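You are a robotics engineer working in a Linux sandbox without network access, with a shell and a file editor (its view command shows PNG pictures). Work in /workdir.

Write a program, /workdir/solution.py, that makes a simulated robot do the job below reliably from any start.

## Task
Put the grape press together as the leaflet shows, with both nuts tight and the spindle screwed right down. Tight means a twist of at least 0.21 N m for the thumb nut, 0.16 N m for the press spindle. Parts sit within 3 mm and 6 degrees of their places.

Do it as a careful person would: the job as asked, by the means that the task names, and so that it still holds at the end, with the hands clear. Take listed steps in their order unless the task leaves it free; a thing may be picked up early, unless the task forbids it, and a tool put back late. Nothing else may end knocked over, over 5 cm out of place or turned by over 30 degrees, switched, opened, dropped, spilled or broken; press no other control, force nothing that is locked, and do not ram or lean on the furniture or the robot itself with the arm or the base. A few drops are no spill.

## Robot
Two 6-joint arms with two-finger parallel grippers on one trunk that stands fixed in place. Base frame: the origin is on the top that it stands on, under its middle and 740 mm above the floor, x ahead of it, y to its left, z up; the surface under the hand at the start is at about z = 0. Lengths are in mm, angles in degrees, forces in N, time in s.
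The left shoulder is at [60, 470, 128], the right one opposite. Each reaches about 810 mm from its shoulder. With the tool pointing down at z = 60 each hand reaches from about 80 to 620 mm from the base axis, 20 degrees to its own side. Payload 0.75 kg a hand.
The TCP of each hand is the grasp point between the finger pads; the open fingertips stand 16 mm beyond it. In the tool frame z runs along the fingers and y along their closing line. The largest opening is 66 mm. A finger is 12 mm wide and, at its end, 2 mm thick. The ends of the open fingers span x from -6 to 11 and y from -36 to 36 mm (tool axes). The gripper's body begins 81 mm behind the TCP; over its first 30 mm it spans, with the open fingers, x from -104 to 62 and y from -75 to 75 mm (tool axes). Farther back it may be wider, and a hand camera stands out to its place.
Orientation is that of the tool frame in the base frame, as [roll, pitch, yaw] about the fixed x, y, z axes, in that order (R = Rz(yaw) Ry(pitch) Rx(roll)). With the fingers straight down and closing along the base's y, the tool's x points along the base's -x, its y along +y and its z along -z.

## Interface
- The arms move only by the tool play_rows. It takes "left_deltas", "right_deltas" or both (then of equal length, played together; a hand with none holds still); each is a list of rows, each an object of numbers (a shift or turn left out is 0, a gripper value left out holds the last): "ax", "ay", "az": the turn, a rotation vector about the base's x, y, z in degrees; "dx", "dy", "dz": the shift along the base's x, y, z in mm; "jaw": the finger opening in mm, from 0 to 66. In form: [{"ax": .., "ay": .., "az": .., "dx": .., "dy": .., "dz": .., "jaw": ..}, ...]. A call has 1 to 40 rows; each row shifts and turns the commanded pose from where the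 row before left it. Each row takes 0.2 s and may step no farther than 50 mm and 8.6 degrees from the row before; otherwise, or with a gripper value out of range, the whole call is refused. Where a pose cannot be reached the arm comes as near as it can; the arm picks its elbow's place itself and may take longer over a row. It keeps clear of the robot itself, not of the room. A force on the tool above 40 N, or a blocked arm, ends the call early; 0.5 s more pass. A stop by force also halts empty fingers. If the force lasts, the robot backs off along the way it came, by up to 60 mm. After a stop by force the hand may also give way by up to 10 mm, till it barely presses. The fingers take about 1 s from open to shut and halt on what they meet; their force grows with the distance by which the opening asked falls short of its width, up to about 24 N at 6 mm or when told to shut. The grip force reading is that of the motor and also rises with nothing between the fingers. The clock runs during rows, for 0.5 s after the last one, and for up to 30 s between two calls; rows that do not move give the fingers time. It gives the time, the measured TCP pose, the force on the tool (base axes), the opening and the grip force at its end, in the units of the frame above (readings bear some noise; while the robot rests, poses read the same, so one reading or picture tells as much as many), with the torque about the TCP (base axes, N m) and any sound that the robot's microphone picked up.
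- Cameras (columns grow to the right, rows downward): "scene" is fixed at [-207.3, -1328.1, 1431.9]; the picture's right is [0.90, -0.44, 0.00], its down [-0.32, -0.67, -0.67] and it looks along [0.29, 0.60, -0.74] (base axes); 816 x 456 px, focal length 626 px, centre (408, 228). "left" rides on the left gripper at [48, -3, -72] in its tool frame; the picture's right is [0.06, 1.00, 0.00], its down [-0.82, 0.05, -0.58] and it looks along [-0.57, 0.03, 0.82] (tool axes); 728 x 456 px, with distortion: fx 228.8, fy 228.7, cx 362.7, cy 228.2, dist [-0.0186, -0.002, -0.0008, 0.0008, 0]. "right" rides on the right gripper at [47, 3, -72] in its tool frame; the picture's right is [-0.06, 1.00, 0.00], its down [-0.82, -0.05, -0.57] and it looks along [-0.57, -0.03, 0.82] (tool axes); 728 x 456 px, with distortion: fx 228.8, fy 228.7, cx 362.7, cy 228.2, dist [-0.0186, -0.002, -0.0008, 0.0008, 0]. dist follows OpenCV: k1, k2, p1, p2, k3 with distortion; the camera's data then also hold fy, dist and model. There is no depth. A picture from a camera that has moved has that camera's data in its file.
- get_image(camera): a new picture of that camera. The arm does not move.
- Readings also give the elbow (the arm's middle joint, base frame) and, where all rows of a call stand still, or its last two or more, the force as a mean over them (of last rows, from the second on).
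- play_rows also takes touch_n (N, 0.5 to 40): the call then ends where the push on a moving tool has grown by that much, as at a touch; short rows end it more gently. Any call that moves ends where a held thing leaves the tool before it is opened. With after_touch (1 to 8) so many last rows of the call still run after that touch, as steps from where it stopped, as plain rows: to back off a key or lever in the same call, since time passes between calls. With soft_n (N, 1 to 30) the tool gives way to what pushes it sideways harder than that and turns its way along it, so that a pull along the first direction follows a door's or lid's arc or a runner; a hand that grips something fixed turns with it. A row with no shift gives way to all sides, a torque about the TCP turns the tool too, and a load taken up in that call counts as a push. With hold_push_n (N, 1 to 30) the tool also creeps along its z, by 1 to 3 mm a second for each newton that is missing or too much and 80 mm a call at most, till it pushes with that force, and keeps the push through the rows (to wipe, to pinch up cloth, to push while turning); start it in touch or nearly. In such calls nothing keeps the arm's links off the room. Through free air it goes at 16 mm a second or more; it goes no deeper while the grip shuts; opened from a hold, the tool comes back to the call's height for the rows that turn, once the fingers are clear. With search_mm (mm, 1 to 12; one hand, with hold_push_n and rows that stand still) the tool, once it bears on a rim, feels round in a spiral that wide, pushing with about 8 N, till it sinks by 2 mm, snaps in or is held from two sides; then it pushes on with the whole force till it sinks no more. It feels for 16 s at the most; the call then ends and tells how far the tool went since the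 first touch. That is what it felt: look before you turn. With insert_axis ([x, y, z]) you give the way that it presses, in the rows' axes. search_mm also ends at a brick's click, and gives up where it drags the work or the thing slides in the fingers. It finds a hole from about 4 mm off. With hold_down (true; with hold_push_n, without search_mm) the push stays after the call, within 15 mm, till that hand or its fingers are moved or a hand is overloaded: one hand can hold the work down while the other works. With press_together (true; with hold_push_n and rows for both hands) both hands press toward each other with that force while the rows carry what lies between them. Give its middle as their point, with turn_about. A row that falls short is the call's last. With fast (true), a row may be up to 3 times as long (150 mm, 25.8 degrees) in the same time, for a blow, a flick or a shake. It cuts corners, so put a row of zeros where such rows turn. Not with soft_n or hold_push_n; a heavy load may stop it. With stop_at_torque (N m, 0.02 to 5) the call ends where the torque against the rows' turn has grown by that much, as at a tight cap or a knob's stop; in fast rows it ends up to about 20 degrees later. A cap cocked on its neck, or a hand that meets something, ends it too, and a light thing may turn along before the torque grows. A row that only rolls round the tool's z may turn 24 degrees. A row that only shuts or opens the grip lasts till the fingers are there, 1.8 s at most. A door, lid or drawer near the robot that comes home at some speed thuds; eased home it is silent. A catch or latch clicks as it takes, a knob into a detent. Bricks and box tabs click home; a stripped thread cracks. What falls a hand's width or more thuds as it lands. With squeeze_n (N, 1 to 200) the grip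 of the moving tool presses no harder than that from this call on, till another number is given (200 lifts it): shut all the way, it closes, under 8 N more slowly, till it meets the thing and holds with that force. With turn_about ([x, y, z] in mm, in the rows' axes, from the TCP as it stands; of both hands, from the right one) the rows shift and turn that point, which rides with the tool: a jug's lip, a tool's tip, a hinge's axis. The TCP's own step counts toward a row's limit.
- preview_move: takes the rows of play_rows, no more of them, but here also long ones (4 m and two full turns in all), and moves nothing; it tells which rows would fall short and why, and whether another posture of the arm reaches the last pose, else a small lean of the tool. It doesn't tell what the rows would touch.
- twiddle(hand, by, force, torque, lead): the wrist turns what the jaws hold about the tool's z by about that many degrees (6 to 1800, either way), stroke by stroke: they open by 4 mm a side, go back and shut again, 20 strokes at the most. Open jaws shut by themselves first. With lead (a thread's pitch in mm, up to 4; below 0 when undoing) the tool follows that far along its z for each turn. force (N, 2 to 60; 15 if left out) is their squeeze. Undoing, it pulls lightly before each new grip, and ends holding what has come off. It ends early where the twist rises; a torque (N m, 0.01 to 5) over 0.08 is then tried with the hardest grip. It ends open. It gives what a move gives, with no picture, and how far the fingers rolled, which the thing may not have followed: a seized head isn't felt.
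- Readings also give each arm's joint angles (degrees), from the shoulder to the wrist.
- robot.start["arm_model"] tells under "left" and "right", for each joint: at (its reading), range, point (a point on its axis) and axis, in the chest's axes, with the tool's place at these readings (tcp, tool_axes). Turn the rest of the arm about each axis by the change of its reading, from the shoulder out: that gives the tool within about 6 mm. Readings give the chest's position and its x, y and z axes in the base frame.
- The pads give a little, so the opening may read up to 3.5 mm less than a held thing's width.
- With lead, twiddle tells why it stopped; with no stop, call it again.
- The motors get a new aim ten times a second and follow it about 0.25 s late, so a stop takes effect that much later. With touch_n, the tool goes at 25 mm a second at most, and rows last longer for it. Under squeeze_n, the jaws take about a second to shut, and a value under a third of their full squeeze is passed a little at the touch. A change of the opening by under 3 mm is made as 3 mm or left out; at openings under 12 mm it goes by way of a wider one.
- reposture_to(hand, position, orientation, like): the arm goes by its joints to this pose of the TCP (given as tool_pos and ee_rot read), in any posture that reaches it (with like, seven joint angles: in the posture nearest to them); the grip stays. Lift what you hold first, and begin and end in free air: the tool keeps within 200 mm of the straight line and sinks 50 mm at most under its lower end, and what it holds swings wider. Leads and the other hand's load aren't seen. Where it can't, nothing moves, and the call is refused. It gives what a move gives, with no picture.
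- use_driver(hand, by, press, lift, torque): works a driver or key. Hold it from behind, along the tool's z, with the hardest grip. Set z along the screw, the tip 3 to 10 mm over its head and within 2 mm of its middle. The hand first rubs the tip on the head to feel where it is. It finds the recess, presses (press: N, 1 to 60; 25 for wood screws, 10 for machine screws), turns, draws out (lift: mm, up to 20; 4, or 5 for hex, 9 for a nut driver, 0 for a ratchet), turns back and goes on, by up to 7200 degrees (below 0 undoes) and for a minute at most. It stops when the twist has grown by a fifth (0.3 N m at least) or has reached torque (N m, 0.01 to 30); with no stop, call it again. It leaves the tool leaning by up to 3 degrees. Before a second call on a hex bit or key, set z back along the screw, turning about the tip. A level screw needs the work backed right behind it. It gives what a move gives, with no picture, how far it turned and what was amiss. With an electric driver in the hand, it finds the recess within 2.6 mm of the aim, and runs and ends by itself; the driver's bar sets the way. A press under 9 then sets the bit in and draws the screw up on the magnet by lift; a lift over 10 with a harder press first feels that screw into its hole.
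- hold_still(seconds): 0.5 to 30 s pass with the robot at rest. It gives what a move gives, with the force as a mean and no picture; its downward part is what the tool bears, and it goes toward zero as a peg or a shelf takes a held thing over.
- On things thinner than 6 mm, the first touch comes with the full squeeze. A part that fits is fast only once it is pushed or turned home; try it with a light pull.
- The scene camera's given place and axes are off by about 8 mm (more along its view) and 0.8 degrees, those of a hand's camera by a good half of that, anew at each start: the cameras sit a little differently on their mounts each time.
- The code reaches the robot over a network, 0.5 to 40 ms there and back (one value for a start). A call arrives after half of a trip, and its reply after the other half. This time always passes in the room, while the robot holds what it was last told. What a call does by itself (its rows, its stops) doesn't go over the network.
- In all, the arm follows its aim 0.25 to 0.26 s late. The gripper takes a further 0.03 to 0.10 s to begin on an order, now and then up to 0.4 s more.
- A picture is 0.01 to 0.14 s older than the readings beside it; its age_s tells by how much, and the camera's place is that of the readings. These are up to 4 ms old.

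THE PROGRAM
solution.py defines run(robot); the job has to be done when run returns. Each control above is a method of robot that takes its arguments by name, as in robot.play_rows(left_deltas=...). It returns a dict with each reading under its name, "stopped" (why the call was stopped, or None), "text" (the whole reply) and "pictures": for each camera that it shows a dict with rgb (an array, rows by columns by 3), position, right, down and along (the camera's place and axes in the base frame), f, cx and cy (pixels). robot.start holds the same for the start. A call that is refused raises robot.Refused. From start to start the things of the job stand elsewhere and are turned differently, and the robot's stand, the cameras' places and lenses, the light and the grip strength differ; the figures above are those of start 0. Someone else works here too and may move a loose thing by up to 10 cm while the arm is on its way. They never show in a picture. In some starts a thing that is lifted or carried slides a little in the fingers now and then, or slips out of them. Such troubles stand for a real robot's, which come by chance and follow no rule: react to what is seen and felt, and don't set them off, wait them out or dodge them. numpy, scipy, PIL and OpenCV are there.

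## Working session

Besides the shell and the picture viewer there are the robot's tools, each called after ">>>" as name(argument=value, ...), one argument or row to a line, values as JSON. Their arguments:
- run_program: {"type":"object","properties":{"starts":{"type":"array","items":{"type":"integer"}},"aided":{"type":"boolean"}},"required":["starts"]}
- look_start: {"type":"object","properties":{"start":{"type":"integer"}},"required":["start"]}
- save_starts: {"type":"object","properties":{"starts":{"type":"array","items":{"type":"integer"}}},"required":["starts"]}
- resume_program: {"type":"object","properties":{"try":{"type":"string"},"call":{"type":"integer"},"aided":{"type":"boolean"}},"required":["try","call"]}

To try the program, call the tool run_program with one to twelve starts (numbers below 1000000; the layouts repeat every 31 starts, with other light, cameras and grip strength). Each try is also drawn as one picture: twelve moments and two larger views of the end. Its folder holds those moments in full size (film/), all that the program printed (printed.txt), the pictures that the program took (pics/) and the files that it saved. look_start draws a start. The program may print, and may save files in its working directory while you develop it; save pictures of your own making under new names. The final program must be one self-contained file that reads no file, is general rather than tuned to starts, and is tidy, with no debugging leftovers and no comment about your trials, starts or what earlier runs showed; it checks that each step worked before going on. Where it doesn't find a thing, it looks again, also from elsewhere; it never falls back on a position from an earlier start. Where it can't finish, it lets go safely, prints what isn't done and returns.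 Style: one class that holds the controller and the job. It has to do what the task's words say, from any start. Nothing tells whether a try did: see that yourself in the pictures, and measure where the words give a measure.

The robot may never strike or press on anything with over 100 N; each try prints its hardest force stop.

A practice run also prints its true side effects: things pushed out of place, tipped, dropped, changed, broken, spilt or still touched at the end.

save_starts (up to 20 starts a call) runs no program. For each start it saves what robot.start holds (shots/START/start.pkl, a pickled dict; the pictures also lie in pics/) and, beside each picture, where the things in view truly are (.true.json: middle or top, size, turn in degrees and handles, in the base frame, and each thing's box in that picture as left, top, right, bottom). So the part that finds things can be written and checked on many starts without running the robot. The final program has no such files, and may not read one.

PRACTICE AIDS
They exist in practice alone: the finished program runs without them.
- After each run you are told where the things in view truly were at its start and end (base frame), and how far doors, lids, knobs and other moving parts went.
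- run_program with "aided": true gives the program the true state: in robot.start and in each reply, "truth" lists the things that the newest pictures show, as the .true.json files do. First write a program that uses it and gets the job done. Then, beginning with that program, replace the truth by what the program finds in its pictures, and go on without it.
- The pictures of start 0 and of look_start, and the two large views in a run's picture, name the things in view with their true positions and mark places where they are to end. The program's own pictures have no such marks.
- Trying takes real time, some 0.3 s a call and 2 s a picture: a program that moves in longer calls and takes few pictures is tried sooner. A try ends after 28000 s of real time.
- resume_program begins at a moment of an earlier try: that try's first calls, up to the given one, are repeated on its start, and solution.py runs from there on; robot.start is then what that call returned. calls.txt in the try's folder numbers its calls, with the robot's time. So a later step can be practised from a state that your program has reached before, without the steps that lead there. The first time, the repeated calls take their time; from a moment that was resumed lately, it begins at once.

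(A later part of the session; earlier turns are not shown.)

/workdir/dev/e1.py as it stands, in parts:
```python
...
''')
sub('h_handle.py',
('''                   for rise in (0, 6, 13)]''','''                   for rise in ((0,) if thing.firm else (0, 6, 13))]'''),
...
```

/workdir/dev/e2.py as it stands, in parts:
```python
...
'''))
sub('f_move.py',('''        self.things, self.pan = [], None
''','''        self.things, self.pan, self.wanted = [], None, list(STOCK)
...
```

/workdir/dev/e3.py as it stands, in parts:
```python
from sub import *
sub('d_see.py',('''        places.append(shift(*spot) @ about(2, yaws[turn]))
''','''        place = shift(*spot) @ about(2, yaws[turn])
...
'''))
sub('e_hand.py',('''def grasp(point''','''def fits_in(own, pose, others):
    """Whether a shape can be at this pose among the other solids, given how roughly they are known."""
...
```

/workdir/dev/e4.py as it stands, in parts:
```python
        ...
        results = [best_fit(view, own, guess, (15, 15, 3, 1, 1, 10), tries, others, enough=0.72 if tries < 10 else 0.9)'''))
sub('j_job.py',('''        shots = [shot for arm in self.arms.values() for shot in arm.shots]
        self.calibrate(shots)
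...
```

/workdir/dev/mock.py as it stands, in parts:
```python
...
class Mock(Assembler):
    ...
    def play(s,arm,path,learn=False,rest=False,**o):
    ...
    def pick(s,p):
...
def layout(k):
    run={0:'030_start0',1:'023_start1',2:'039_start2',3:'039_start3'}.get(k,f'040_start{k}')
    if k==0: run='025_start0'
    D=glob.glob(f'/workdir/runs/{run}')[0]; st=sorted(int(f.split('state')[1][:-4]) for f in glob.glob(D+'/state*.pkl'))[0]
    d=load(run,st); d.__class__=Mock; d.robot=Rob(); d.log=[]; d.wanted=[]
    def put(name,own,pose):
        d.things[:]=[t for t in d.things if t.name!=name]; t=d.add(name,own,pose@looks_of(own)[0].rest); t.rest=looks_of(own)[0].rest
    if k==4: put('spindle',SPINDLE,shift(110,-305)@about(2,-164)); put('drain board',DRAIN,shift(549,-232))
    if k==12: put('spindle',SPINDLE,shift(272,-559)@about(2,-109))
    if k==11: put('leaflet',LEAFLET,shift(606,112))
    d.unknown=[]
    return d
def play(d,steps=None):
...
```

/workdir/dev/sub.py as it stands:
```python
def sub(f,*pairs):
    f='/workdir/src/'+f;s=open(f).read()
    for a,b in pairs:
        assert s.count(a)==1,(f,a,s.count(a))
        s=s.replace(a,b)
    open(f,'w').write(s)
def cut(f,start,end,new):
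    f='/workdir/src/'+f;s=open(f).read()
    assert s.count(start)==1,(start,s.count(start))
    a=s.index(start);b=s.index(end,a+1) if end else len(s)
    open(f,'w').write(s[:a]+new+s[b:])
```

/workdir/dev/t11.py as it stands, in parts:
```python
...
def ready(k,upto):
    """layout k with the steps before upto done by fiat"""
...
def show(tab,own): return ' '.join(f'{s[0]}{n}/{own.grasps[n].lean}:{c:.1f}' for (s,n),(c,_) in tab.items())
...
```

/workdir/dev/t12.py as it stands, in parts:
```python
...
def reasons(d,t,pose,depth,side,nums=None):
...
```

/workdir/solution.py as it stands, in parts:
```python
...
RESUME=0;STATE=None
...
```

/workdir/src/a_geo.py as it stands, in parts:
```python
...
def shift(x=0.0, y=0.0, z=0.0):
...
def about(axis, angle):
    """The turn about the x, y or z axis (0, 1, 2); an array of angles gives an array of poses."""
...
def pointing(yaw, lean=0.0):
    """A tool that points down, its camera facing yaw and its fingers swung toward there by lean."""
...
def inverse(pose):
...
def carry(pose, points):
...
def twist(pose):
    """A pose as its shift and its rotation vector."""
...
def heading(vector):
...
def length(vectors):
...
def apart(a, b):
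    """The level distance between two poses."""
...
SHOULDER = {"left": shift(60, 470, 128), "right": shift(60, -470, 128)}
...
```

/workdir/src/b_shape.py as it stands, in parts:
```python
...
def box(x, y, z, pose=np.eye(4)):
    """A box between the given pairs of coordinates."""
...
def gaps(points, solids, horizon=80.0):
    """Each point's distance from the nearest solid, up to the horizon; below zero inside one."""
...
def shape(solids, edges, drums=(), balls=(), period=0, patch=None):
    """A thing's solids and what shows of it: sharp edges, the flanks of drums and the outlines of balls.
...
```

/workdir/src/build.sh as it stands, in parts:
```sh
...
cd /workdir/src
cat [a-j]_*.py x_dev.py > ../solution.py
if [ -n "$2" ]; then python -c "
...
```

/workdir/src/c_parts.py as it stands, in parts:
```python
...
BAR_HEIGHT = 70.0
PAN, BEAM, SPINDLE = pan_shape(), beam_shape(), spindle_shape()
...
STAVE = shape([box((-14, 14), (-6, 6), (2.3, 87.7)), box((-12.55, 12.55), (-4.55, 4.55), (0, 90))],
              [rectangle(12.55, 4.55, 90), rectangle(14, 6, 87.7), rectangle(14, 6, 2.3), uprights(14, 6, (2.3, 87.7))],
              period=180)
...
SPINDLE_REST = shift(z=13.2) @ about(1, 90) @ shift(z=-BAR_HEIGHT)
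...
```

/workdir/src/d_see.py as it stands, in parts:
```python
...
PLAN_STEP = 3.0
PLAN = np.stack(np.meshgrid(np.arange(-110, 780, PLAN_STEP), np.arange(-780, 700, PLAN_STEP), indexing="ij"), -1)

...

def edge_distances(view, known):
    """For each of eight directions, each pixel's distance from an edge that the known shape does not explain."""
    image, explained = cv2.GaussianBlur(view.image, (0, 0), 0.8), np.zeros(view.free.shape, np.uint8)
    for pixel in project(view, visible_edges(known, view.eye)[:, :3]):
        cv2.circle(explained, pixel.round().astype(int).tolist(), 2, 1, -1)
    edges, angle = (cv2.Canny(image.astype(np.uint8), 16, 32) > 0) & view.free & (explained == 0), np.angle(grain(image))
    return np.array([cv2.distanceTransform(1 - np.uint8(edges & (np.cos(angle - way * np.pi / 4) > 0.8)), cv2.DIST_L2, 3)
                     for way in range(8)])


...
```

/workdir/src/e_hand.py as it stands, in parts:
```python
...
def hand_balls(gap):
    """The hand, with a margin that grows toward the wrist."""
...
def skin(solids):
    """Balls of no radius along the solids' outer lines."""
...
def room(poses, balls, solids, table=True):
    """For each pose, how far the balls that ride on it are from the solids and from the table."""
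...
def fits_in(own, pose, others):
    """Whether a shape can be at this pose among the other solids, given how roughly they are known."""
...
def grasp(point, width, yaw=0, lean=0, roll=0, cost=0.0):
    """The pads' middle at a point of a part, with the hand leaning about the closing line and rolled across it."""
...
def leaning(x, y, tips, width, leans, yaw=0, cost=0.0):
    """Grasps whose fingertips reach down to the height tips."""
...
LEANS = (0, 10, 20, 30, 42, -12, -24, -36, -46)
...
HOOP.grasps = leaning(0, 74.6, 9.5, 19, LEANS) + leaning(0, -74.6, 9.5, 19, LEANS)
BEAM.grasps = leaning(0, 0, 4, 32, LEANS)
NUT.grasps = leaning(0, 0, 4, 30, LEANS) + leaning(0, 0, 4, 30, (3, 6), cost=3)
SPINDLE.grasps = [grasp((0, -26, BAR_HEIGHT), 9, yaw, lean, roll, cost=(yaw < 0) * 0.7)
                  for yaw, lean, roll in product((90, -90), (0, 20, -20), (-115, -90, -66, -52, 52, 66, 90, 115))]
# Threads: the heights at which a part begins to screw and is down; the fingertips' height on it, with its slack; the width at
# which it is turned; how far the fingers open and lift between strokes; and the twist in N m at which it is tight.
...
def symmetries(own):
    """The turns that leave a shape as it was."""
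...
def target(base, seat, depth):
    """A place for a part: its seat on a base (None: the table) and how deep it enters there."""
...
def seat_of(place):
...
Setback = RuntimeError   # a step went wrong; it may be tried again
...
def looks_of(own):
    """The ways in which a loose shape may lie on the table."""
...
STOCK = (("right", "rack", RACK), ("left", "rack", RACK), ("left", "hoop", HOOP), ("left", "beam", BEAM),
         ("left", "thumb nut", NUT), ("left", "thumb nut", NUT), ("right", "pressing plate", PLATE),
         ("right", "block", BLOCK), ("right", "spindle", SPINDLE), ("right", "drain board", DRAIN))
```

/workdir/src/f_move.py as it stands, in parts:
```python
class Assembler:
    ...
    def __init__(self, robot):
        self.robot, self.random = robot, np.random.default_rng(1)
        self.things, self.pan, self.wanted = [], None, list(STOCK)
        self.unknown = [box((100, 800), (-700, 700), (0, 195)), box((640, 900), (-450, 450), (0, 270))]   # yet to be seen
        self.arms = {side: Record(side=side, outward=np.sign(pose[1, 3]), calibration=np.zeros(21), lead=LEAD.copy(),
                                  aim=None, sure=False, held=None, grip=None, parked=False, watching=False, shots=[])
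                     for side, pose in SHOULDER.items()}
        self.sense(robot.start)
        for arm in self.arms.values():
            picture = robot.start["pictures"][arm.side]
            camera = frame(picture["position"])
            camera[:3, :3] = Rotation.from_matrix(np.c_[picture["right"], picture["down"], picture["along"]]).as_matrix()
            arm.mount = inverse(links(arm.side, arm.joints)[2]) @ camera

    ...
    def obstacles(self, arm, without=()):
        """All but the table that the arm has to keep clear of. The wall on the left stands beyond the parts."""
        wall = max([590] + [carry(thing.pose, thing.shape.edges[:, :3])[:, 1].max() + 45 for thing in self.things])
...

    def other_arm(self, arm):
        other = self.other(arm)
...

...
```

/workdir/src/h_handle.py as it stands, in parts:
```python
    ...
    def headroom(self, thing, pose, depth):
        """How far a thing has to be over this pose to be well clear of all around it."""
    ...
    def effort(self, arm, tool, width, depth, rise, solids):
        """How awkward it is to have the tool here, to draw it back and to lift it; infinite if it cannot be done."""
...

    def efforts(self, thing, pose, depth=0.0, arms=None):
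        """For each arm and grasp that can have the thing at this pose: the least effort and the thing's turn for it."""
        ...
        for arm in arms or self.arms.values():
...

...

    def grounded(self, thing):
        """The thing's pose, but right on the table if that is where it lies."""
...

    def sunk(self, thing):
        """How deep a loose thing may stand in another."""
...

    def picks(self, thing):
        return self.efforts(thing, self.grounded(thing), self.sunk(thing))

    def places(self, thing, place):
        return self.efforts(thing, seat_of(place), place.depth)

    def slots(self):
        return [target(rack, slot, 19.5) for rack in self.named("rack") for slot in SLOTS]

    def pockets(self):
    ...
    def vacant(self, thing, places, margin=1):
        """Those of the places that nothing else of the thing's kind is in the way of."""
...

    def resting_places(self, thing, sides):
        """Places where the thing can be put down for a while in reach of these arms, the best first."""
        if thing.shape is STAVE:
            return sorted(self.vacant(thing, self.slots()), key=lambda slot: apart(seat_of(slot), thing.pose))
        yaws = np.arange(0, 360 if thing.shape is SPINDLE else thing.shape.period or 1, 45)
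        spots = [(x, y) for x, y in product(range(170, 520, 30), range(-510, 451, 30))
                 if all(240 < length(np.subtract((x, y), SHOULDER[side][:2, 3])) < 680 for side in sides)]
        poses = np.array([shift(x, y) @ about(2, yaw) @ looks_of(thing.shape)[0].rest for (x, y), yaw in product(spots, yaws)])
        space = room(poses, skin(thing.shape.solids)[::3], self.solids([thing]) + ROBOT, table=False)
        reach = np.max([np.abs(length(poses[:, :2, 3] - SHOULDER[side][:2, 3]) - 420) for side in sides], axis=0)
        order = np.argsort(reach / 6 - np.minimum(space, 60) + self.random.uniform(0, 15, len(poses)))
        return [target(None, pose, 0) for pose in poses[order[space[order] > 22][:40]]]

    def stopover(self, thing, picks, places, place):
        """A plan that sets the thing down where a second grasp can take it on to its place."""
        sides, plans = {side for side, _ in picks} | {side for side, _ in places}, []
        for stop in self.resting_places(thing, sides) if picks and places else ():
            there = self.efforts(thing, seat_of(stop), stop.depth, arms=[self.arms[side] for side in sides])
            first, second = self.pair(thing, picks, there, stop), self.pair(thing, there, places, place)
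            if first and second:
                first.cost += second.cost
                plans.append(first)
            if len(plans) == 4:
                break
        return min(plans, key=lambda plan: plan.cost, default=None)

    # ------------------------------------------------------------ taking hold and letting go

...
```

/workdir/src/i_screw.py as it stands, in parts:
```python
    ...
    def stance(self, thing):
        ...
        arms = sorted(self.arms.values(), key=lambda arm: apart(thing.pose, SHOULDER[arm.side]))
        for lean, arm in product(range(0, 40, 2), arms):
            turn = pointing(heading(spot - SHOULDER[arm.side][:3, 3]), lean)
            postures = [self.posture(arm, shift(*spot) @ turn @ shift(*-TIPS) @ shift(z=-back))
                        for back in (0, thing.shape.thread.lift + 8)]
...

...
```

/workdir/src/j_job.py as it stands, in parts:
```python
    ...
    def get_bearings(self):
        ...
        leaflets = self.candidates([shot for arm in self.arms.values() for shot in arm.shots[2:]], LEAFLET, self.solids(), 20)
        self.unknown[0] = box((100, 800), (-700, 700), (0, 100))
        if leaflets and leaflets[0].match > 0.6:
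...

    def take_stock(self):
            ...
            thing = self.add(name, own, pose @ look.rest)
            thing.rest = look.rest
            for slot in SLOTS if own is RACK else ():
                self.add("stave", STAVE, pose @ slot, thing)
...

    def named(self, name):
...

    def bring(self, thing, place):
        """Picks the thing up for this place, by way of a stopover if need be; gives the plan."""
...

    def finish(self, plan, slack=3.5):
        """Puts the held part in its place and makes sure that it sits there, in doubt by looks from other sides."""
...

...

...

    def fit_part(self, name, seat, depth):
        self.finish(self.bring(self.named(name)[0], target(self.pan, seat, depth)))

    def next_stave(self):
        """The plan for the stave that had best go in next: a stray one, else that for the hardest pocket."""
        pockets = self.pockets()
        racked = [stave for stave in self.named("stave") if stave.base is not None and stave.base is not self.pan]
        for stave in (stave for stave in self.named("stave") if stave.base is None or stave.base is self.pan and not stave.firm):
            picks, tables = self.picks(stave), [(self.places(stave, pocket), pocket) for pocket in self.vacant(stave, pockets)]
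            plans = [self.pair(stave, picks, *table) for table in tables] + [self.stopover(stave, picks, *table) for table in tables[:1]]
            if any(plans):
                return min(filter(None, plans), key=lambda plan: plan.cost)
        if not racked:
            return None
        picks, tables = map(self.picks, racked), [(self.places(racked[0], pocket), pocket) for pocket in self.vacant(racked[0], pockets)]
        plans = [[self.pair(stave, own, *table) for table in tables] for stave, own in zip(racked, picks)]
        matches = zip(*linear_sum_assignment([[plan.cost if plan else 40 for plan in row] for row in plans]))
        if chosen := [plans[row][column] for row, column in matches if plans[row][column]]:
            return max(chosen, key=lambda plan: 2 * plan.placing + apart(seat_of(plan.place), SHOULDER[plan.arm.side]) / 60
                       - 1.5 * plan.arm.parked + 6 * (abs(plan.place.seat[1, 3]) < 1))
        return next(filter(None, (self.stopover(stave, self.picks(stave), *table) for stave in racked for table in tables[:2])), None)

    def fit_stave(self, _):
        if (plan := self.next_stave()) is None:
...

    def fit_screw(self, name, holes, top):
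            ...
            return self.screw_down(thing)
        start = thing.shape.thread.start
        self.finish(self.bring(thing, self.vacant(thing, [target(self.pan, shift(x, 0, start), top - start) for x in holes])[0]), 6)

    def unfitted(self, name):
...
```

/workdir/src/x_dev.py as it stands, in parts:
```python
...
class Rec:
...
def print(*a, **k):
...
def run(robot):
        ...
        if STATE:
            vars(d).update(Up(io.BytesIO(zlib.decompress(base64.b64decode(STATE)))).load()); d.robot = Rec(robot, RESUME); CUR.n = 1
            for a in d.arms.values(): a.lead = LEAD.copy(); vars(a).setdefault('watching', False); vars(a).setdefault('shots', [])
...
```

View /workdir/tmp/a.png

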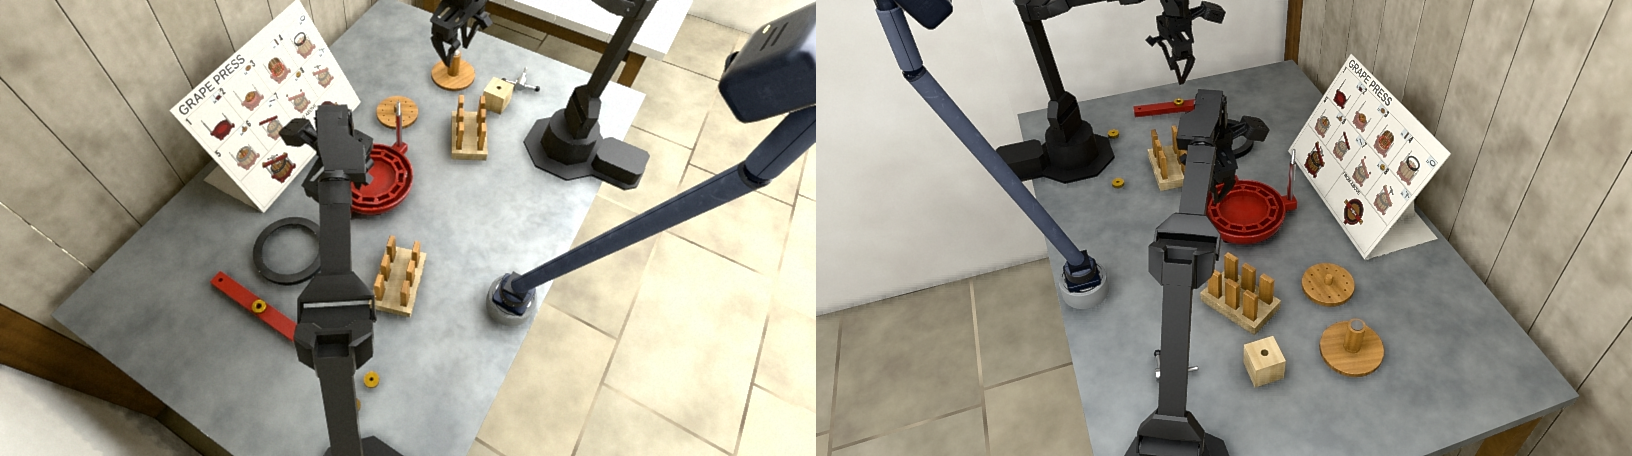

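```bash
cd /workdir/dev; cat > e5.py <<'EOF'
from sub import *
sub('d_see.py',('np.arange(-780, 700, PLAN_STEP)','np.arange(-780, 790, PLAN_STEP)'),
('''def edge_distances(''','''def left_edge(views):
    """The y of the table's left edge, the longest colourless line along x out there; 0 if none shows."""
    lines, seen = np.zeros((2, PLAN.shape[1]))
    for plan in filter(None, (plan_view(view, 0, ROBOT) for view in views)):
        first = np.searchsorted(PLAN[0, :, 1], plan["spots"][0, 0, 1])
        columns, plain = slice(first, first + plan["seen"].shape[1]), 1 - cv2.dilate(plan["coloured"], np.ones((7, 7)))
        lines[columns] += (plan["grain"].real * plan["seen"] * plain).sum(0)
        seen[columns] += plan["seen"].sum(0)
    shares = lines / (seen + 30) * (PLAN[0, :, 1] > 500)
    return PLAN[0, shares.argmax(), 1] * (shares.max() > 0.2)


def edge_distances('''))
sub('f_move.py',('self.things, self.pan, self.wanted = [], None, list(STOCK)','self.things, self.pan, self.wanted, self.wall = [], None, list(STOCK), 590'))
cut('f_move.py','''        """All but the table''','    def other_arm(','''        """All but the table that the arm has to keep clear of."""
        return self.solids([*without, arm.held]) + ROBOT + self.unknown + [box((-400, 1200), (self.wall, 1000), (0, 1200))]

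''')
sub('j_job.py',('''        self.unknown[0] = box(''','''        self.wall = max(self.wall, left_edge(map(self.view, self.arms["left"].shots)) + 30)
        self.unknown[0] = box('''),
('''            thing.rest = look.rest
''','''            thing.rest, self.wall = look.rest, max(self.wall, carry(pose, look.edges[:, :3])[:, 1].max() + 45)
'''))
cut('h_handle.py','    def efforts(self','    def grounded(self','''    def efforts(self, thing, places, keys=None):
        """For each arm and grasp, or for those given: the least effort of having the thing at one of the places,
        with its turn and that place."""
        table, turns = {}, symmetries(thing.shape)
        for place, arm in product(places, self.arms.values()):
            pose = seat_of(place)
            numbers = [number for number in range(len(thing.shape.grasps)) if keys is None or (arm.side, number) in keys]
            if not numbers or apart(pose, SHOULDER[arm.side]) > 860:
                continue
            rise = self.headroom(thing, pose, place.depth)
            solids = [solid for solid in self.obstacles(arm, [thing]) if gaps(pose[None, :3, 3], [solid], 400)[0] < 400]
            for number, turn in product(numbers, turns):
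                hold = thing.shape.grasps[number]
                cost = self.effort(arm, pose @ turn @ hold.pose, hold.width, place.depth, rise, solids) + hold.cost / 2
                if cost < table.get((arm.side, number), [np.inf])[0]:
                    table[arm.side, number] = cost, turn, place
        return table

    def pair(self, thing, picks, places):
        """The easiest way to take the thing to a place with one grasp, or None. Grasps that were tried on it count less."""
        costs = {key: picks[key][0] + places[key][0] + 2 * thing.tried.count(key) for key in picks if key in places}
        if not costs:
            return None
        key = min(costs, key=costs.get)
        hold, first, (placing, final, place) = thing.shape.grasps[key[1]], picks[key][1], places[key]
        return Record(arm=self.arms[key[0]], key=key, thing=thing, turn=first @ inverse(final), hold=final @ hold.pose,
                      width=hold.width, place=place, cost=costs[key], placing=placing)

''')
cut('h_handle.py','    def picks(self','    def slots(self','''    def picks(self, thing):
        return self.efforts(thing, [target(None, self.grounded(thing), self.sunk(thing))])

''')
cut('h_handle.py','    def resting_places(self','    # ------------------------------------------------------------ taking hold','''    def resting_places(self, thing, sides):
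        """Places where the thing can be put down for a while in reach of these arms, the best first."""
        if thing.shape is STAVE:
            return sorted(self.vacant(thing, self.slots()), key=lambda slot: apart(seat_of(slot), thing.pose))
        yaws = np.arange(0, 360 if thing.shape is SPINDLE else thing.shape.period or 1, 30)
        spots = [(x, y) for x, y in product(range(130, 540, 20), range(-450, 451, 20))
                 if all(220 < length(np.subtract((x, y), SHOULDER[side][:2, 3])) < 740 for side in sides)]
        poses = np.array([shift(x, y) @ about(2, yaw) @ looks_of(thing.shape)[0].rest for (x, y), yaw in product(spots, yaws)])
        space = room(poses, skin(thing.shape.solids)[::5], self.solids([thing]) + ROBOT, table=False)
        reach = np.max([np.abs(length(poses[:, :2, 3] - SHOULDER[side][:2, 3]) - 420) for side in sides], axis=0)
        order = np.argsort(reach / 6 - np.minimum(space, 60) + self.random.uniform(0, 30, len(poses)))
        return [target(None, pose, 0) for pose in poses[order[space[order] > 14][:120]]]

    def stopover(self, thing, picks, places):
        """A plan that sets the thing down where a second grasp can take it on to its place, or else where it lies freer."""
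        plans, spare = [], []
        for stop in self.resting_places(thing, {side for side, _ in [*picks, *places]}) if picks and places else ():
            if first := self.pair(thing, picks, self.efforts(thing, [stop], picks)):
                second = self.pair(thing, self.efforts(thing, [stop], places), places)
                first.cost += second.cost if second else 20
                (plans if second else spare).append(first)
            if len(plans) == 4:
                break
        return min(plans or spare[:1], key=lambda plan: plan.cost, default=None)

''')
cut('j_job.py','    def bring(self','    def finish(self','''    def bring(self, thing, options):
        """Picks the thing up for one of these places, by way of stopovers if need be; gives the plan."""
        for _ in range(3):
            picks, places = self.picks(thing), self.efforts(thing, options)
            plan = self.pair(thing, picks, places) or self.stopover(thing, picks, places)
            if plan is None:
                break
            self.pick(plan)
            if plan.place.base is self.pan:
                return plan
            self.put(plan.arm, plan.place)
        raise Setback(f"no grasp takes the {thing.name} to its place")

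''')
cut('j_job.py','    def fit_part(self','    def fit_stave(self','''    def fit_part(self, name, seat, depth):
        self.finish(self.bring(self.named(name)[0], [target(self.pan, seat, depth)]))

    def next_stave(self):
        """The plan for the stave that had best go in next: a stray one, else that for the hardest pocket."""
        racked = [stave for stave in self.unfitted("stave") if stave.firm or stave.base not in (None, self.pan)]
        for stave in (stave for stave in self.unfitted("stave") if all(stave is not other for other in racked)):
            picks, places = self.picks(stave), self.efforts(stave, self.vacant(stave, self.pockets()))
            if plan := self.pair(stave, picks, places) or self.stopover(stave, picks, places):
                return plan
        if not racked:
            return None
        tables = [self.efforts(racked[0], [pocket]) for pocket in self.vacant(racked[0], self.pockets())]
        plans = [[self.pair(stave, picks, places) for places in tables] for stave in racked for picks in [self.picks(stave)]]
        matches = zip(*linear_sum_assignment([[plan.cost if plan else 40 for plan in row] for row in plans]))
        if chosen := [plans[row][column] for row, column in matches if plans[row][column]]:
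            return max(chosen, key=lambda plan: 2 * plan.placing + apart(seat_of(plan.place), SHOULDER[plan.arm.side]) / 60
                       - 1.5 * plan.arm.parked + 6 * (abs(plan.place.seat[1, 3]) < 1))
        return next(filter(None, (self.stopover(stave, self.picks(stave), places) for stave in racked for places in tables)), None)

''')
sub('j_job.py',('if stave.firm or stave.base not in (None, self.pan)]','if stave.base is not None and stave.base is not self.pan]'),
('''        start = thing.shape.thread.start
        self.finish(self.bring(thing, self.vacant(thing, [target(self.pan, shift(x, 0, start), top - start) for x in holes])[0]), 6)
''','''        start, yaws = thing.shape.thread.start, range(0, thing.shape.period or 1, 15)
        options = [target(self.pan, shift(x, 0, start) @ about(2, yaw), top - start) for x, yaw in product(holes, yaws)]
        self.finish(self.bring(thing, self.vacant(thing, options)), 6)
'''))
sub('i_screw.py',('''        for lean, arm in product(range(0, 40, 2), arms):
            turn = pointing(heading(spot - SHOULDER[arm.side][:3, 3]), lean)
''','''        for lean, arm, aside in product(range(0, 40, 2), arms, (0, 45, 90)):
            facing = heading(spot - SHOULDER[arm.side][:3, 3])
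            turn = pointing(facing - aside * arm.outward, lean) @ about(2, -aside * arm.outward)
'''))
sub('e_hand.py',('BEAM.grasps = leaning(0, 0, 4, 32, LEANS)','''BEAM.grasps = leaning(0, 0, 4, 32, LEANS) + [hold for yaw in (30, 60, 120, 150) for hold in leaning(0, 0, 21.5, 28, LEANS[:4], yaw, 7)]'''))
sub('x_dev.py',("d.robot = Rec(robot, RESUME); CUR.n = 1","d.robot = Rec(robot, RESUME); CUR.n = 1; vars(d).setdefault('wall', max(590, d.pan.pose[1, 3] + 675))"))
EOF
python e5.py; sed -i "s/    d.unknown=\[\]/    d.unknown=[]; d.wall=max(590,d.pan.pose[1,3]+675)/" mock.py
python - <<'EOF'
from t3 import *
for run in ['040_start%d'%k for k in (4,5,6,7,11,12,13,14)]+['039_start2','039_start3']:
    R=Run(run); print(left_edge([R.view(n) for n in sorted(R.meta)[:4]]),end=' ')
print(pointing(0,0)@about(2,30)-pointing(-30,0))
EOF
export OMP_NUM_THREADS=1 OPENBLAS_NUM_THREADS=1; (python mock.py 6 11 3 0 > ../tmp/m1.txt 2>&1 &) ; python mock.py 5 7 12 2 1 > ../tmp/m2.txt 2>&1; sleep 20; cat ../tmp/m1.txt ../tmp/m2.txt | grep -v ^Setback
```

```text
669.0 729.0 636.0 594.0 729.0 636.0 675.0 636.0 678.0 729.0 [[0. 0. 0. 0.]
 [0. 0. 0. 0.]
 [0. 0. 0. 0.]
 [0. 0. 0. 0.]]
6 OK 32s dra.r17/2:0 sta.l12/30:5 sta.r28/10:4 sta.l12/10:3 sta.l12/20:2 sta.l12/0:1 sta.l12/0:1 sta.l12/10:1 sta.r12/10:1 sta.r12/10:2 sta.r12/10:1 sta.r12/0:1 sta.r12/0:1 hoo.l19/1:3 pre.r34/0:0 bea.l28/31:10 thu.l30/29:3 Sr14 thu.l30/36:5 Sr0 spi.r9/38:3 Sr0
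11 OK 35s dra.r17/20:2 sta.r12/30:6 sta.l28/10:4 sta.r12/10:3 sta.r12/10:2 sta.r12/20:2 sta.r12/10:1 sta.r12/0:1 sta.l12/10:1 sta.l12/10:2 sta.l12/10:1 sta.l12/0:1 sta.l12/0:1 hoo.l19/1:3 pre.r34/30:2 bea.l32/1:0 thu.l30/1:1 Sl0 thu.l30/23:2 Sl14 spi.r9/25:7> spi.r9/38:2 Sl0
3 FAILED RuntimeError('no grasp takes the spindle to its place') 33s dra.r17/12:2 sta.l28/10:3 sta.l28/10:4 sta.r12/10:2 sta.r12/0:2 sta.r12/20:1 sta.r12/10:1 sta.r12/0:1 sta.l12/20:2 sta.l12/10:2 sta.l12/10:1 sta.l12/0:1 sta.l12/0:1 hoo.l19/1:2 pre.r34/20:2 bea.l32/1:0 thu.l30/10:1 Sl10 thu.l30/23:5 Sl0 !! !!
0 FAILED RuntimeError('no free way for the arm') 13s sta.l28/59:12 !! sta.l28/60:16 !! sta.l28/60:18
5 OK 34s dra.r17/31:2 sta.r12/36:5 sta.l28/10:4 sta.r12/24:3 sta.r12/30:3 sta.r12/30:3 sta.l12/20:4 sta.l12/0:1 sta.l12/10:1 sta.l12/20:3 sta.l12/10:2 sta.l12/0:1 sta.l12/0:1 hoo.l19/1:3 pre.r34/42:4 bea.l32/10:1 thu.l30/1:0 Sl0 thu.l30/35:3 Sl24 spi.r9/25:7> spi.l9/0:4 Sl8
7 FAILED RuntimeError('no grasp takes a stave to a pocket') 23s dra.r17/1:0 sta.r28/10:3 sta.r28/10:4 sta.l12/30:3 sta.r28/20:3 sta.r12/20:3 sta.r12/0:2 sta.r12/0:1 sta.r12/10:3 sta.r12/10:3 sta.r12/10:2 sta.r12/0:1 !! !!
12 OK 31s dra.r17/3:0 sta.l12/30:6 sta.r28/10:3 sta.l12/20:3 sta.l12/10:2 sta.l12/10:2 sta.l12/0:1 sta.l12/0:1 sta.r12/10:1 sta.r12/10:2 sta.r12/10:1 sta.r12/0:1 sta.r12/0:1 hoo.l19/1:3 pre.r34/0:0 bea.l28/29:11 thu.l30/42:6 Sr14 thu.l30/24:6 Sr0 spi.r9/38:2 Sr2
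2 OK 31s dra.r17/1:1 sta.r28/10:5 sta.l28/10:4 sta.l12/10:2 sta.r12/10:2 sta.r12/0:2 sta.r12/0:1 sta.r12/10:1 sta.r12/0:1 sta.l12/0:1 sta.l12/10:1 sta.l12/10:1 sta.l12/0:1 hoo.l19/0:3 pre.r34/10:1 bea.l32/0:1 thu.l30/12:2 Sl12 thu.l30/36:3 Sl6 spi.r9/24:5 Sl4
1 OK 38s dra.r17/2:0 sta.r12/42:6 sta.r28/10:3 sta.l12/30:3 sta.r12/30:6 sta.r12/20:4 sta.r12/0:1 sta.r12/0:1 sta.r12/20:3 sta.r12/10:3 sta.r12/0:1 sta.r12/0:2 sta.r12/0:1 hoo.l19/30:6 pre.r34/0:0 bea.l28/30:16> bea.r32/0:3 thu.l30/22:2 Sr14 thu.l30/36:9> thu.r30/10:3 Sr0 spi.r9/2:3 Sr0
```

```bash
cd /workdir/dev; cat > e6.py <<'EOF'
from sub import *
sub('d_see.py',('cv2.dilate(plan["coloured"], np.ones((7, 7)))','cv2.dilate(plan["red"], np.ones((7, 7)))'),('longest colourless line','longest line'))
sub('j_job.py',('''            picks, places = self.picks(thing), self.efforts(thing, options)
            plan = self.pair(thing, picks, places) or self.stopover(thing, picks, places)
            if plan is None:''','''            if (plan := self.plan(thing, options)) is None:'''),
('''            picks, places = self.picks(stave), self.efforts(stave, self.vacant(stave, self.pockets()))
            if plan := self.pair(stave, picks, places) or self.stopover(stave, picks, places):
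''','''            if plan := self.plan(stave, self.vacant(stave, self.pockets())):
'''))
sub('h_handle.py',('''    # ------------------------------------------------------------ taking hold''','''    def plan(self, thing, options):
        """How to take the thing to one of these places, or to a stopover if that is much easier; None if there is no way."""
        picks, places = self.picks(thing), self.efforts(thing, options)
        direct = self.pair(thing, picks, places)
        if direct and direct.cost < 8:
            return direct
        detour = self.stopover(thing, picks, places)
        return detour if not direct or detour and detour.cost < direct.cost - 1 else direct

    # ------------------------------------------------------------ taking hold'''))
EOF
python e6.py; sed -i "s/run='025_start0'/run='022_start0'/" mock.py; python - <<'EOF'
from t12 import *
for run in ['040_start%d'%k for k in (4,5,6,7,11,12,13,14)]+['039_start2','039_start3']:
    R=Run(run); print(left_edge([R.view(n) for n in sorted(R.meta)[:4]]),end=' ')
d=ready(3,'spindle'); t=d.named('spindle')[0]; print(twist(t.pose@inverse(t.rest)))
reasons(d,t,d.grounded(t),0,'right',[n for n in range(24)])
d=layout(7); play(d)
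t=d.unfitted('stave')[0]; print(t.pose[:3,3],show(d.picks(t),STAVE)); P=d.vacant(t,d.pockets()); print(len(P),seat_of(P[0])[:3,3],show(d.efforts(t,P),STAVE))
for s in d.vacant(t,d.slots()): print(seat_of(s)[:2,3],show(d.efforts(t,[s]),STAVE)[:150])
EOF
```

```text
633.0 729.0 579.0 540.0 729.0 582.0 636.0 636.0 678.0 726.0 [  18. -146.    0.    1.   -1.  109.]
rise 22.0
0 0 tilt 155 {'p0j4': -44, 'p0j0': -23}
1 0 tilt 180 {'p0j3': -60, 'p0j0': -26}
2 0 tilt 156 {'p0j4': -54, 'p0j0': -28}
3 0 tilt 142 {'p0j4': -49, 'p0j0': -28}
4 0 tilt 38 {'p0j0': -23, 'p0j4': -50}
5 0 tilt 24 {'p0j0': -22, 'p0j4': -54}
6 0 tilt 0 {'p0j0': -19, 'p0j3': -60}
7 0 tilt 25 {'p0j0': -13, 'p0j4': -47}
8 20 tilt 155 {'p0j3': -49, 'p0j0': -17}
9 20 tilt 180 {'p0j3': -60, 'p0j0': -26}
10 20 tilt 156 {'p0j4': -57, 'p0j0': -32}
11 20 tilt 142 {'p0j4': -52, 'p0j0': -34}
12 20 tilt 38 {'p0j0': -17, 'p0j4': -44}
13 20 tilt 24 {'p0j0': -18, 'p0j4': -49}
14 20 tilt 0 {'p0j0': -19, 'p0j3': -60}
15 20 tilt 25 {'p0j0': -20, 'p0j4': -42}
16 -20 tilt 155 {'p0j4': -39, 'p0j0': -31}
17 -20 tilt 180 {'p0j3': -60, 'p0j0': -26}
18 -20 tilt 156 {'p0j4': -48, 'p0j0': -24}
19 -20 tilt 142 {'p0j4': -42, 'p0j0': -23}
20 -20 tilt 38 {'p0j0': -28, 'p0j4': -48}
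21 -20 tilt 24 {'p0j0': -26, 'p0j4': -53}
22 -20 tilt 0 {'p0j0': -18, 'p0j3': -60}
23 -20 tilt 25 {'p0j0': -7, 'p0j4': -46}
Setback: no grasp takes a stave to a pocket.
Setback: no grasp takes a stave to a pocket.
Setback: no grasp takes a stave to a pocket.Traceback (most recent call last):
  File "<stdin>", line 7, in <module>
  File "/workdir/dev/t11.py", line 14, in show
    def show(tab,own): return ' '.join(f'{s[0]}{n}/{own.grasps[n].lean}:{c:.1f}' for (s,n),(c,_) in tab.items())
                              ~~~~~~~~^^^^^^^^^^^^^^^^^^^^^^^^^^^^^^^^^^^^^^^^^^^^^^^^^^^^^^^^^^^^^^^^^^^^^^^^^^
  File "/workdir/dev/t11.py", line 14, in <genexpr>
    def show(tab,own): return ' '.join(f'{s[0]}{n}/{own.grasps[n].lean}:{c:.1f}' for (s,n),(c,_) in tab.items())
                                                                                           ^^^^^
ValueError: too many values to unpack (expected 2)
```

```bash
cd /workdir/dev; sed -i 's/(c,_) in tab/(c,*_) in tab/' t11.py; cat > e7.py <<'EOF'
from sub import *
cut('e_hand.py','SPINDLE.grasps =','# Threads:','''# The spindle is taken by its bar. The grasps on its shank serve to move it out of a corner.
SPINDLE.grasps = [grasp((0, -26, BAR_HEIGHT), 9, yaw, lean, side * roll, cost=(yaw < 0) * 0.7)
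                  for yaw, lean, roll, side in product((90, -90), (0, 20, -20), (52, 66, 90, 115, 128), (-1, 1))]
SPINDLE.grasps += [grasp((0, 0, 38), 11.5, 0, side * lean, roll)
                   for (lean, roll), side in product([*product((90, 112), (0, -20, 20, -38, 38)), (130, -25), (130, 25), (142, 0)], (-1, 1))]
''')
EOF
python e7.py; python - <<'EOF' | grep -v ^Setb
from t12 import *
print([ (n,round(float(room(h.pose,hand_balls(round(h.width)+2),SPINDLE.solids,table=False)),1)) for n,h in enumerate(SPINDLE.grasps) if room(h.pose,hand_balls(round(h.width)+2),SPINDLE.solids,table=False)<0.9])
d=ready(3,'spindle'); t=d.named('spindle')[0]; print(show(d.picks(t),SPINDLE))
P=[]
for x in (10,40,70):
  for y in (-130,-200,-280):
    r=''
    for yaw in range(0,360,20):
        t.pose=shift(x,y)@about(2,yaw)@SPINDLE_REST
        r+='#' if not fits_in(SPINDLE,t.pose,d.solids([t])) else str(min(9,len(d.picks(t))))
    print(x,y,r)
d=layout(7); play(d)
t=d.unfitted('stave')[0]; print(t.pose[:3,3],show(d.picks(t),STAVE)); P=d.vacant(t,d.pockets()); print(len(P),seat_of(P[0])[:3,3],show(d.efforts(t,P),STAVE))
print(d.pan.pose[:3,3],P[0].seat[:3,3]); reasons(d,t,seat_of(P[0]),14,'left')
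EOF
```

```text
[(10, -0.3), (11, -0.3), (12, -0.9), (13, -0.9), (14, -1.4), (15, -1.4), (16, -3.3), (17, -3.3), (18, -3.4), (19, -3.4), (20, -0.3), (21, -0.3), (22, -0.9), (23, -0.9), (24, -1.4), (25, -1.4), (26, -0.8), (27, -0.8), (28, -0.3), (29, -0.3), (40, -0.3), (41, -0.3), (42, -0.9), (43, -0.9), (44, -1.4), (45, -1.4), (46, -0.8), (47, -0.8), (48, -0.3), (49, -0.3), (50, -0.3), (51, -0.3), (52, -0.9), (53, -0.9), (54, -1.4), (55, -1.4), (56, -1.6), (57, -1.6), (58, -2.6), (59, -2.6), (76, 0.3), (77, 0.3), (78, 0.3), (79, 0.3), (80, -1.4), (81, -1.1), (82, -1.4), (83, -1.1)]
r48/20:4.5 r81/130:6.1
10 -130 000001123221000000
10 -200 432022588764220247
10 -280 321100313633212012
40 -130 942226899987222369
40 -200 983326999998524799
40 -280 998301358999612137
70 -130 998439999999525799
70 -200 999579999999878999
70 -280 999941477999985335
[193. 121.   7.] l0/0:1.4 l1/10:1.6 l2/20:1.8 l3/30:2.1 l5/-12:1.9 l6/-24:2.2 l7/-36:2.5 l8/0:2.2 l9/10:2.4 l10/0:2.2 l11/10:2.0 l12/20:1.9 l13/30:2.4 l14/42:2.9 l15/-12:1.8 l16/-24:2.0 l17/-36:2.4 l22/48:3.1 l23/60:3.5 l24/-48:2.8 l25/-60:3.2 r2/20:3.1 r3/30:3.0 r4/42:3.3 r5/-12:4.2 r6/-24:3.5 r7/-36:3.6 r18/48:4.1 r19/60:4.7 r20/-48:4.3 r21/-60:4.6
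1 [467. -43.  24.] 
[ 429. -103.    0.] [ 61. -35.  24.]
rise 100.0
0 0 tilt 0 {'p0j2': -13, 'p0j3': -60}
1 10 tilt 10 {'p0j2': -13, 'p0j3': -56}
2 20 tilt 20 {'p0j2': -13, 'p0j3': -52}
3 30 tilt 30 {'p0j2': -13, 'hand': -14, 'p0j3': -48}
4 42 tilt 42 {'p0j4': -18, 'hand': -12, 'p0j3': -41}
5 -12 tilt 12 {'p0j2': -13, 'p0j3': -56}
6 -24 tilt 24 {'hand': -16, 'p0j2': -13, 'p0j3': -51}
7 -36 tilt 36 {'hand': -9, 'p0j4': -14, 'p0j3': -45}
8 0 tilt 0 {'p0j2': -13, 'p0j3': -60}
9 10 tilt 10 {'p0j2': -13, 'p0j3': -56}
10 0 tilt 0 {'p0j2': -13, 'p0j3': -60}
11 10 tilt 10 {'p0j2': -13, 'p0j3': -49}
12 20 tilt 20 {'p0j2': -13, 'p0j3': -39}
13 30 tilt 30 {'p0j2': -13, 'p0j1': -35}
14 42 tilt 42 {'p0j2': -13, 'p0j1': -32}
15 -12 tilt 12 {'p0j2': -13, 'p0j3': -47}
16 -24 tilt 24 {'p0j2': -13, 'p0j1': -35}
17 -36 tilt 36 {'p0j2': -13, 'p0j1': -33}
18 48 tilt 48 {'p0j4': -23, 'hand': -15, 'p0j3': -36}
19 60 tilt 60 {'p0j4': -31, 'hand': -7, 'p0j3': -38}
20 -48 tilt 48 {'hand': -11, 'p0j4': -22, 'p0j3': -37}
21 -60 tilt 60 {'hand': -6, 'p0j4': -31, 'p0j3': -38}
22 48 tilt 48 {'p0j2': -13, 'p0j1': -31}
23 60 tilt 60 {'p0j2': -13, 'p0j1': -28}
24 -48 tilt 48 {'p0j2': -13, 'p0j1': -30}
25 -60 tilt 60 {'p0j2': -13, 'p0j1': -27}
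```

```bash
cd /workdir; ls; wc -l src/*.py
```

```text
__pycache__
dev
pics
runs
shots
solution.py
src
start0
tmp
   179 src/a_geo.py
   115 src/b_shape.py
    98 src/c_parts.py
   297 src/d_see.py
   127 src/e_hand.py
   221 src/f_move.py
   193 src/g_look.py
   349 src/h_handle.py
   122 src/i_screw.py
   258 src/j_job.py
     5 src/s0.py
     7 src/s1.py
     6 src/s2.py
    22 src/s3.py
   106 src/x_dev.py
    14 src/x_prev.py
    65 src/x_survey.py
  2184 total
```

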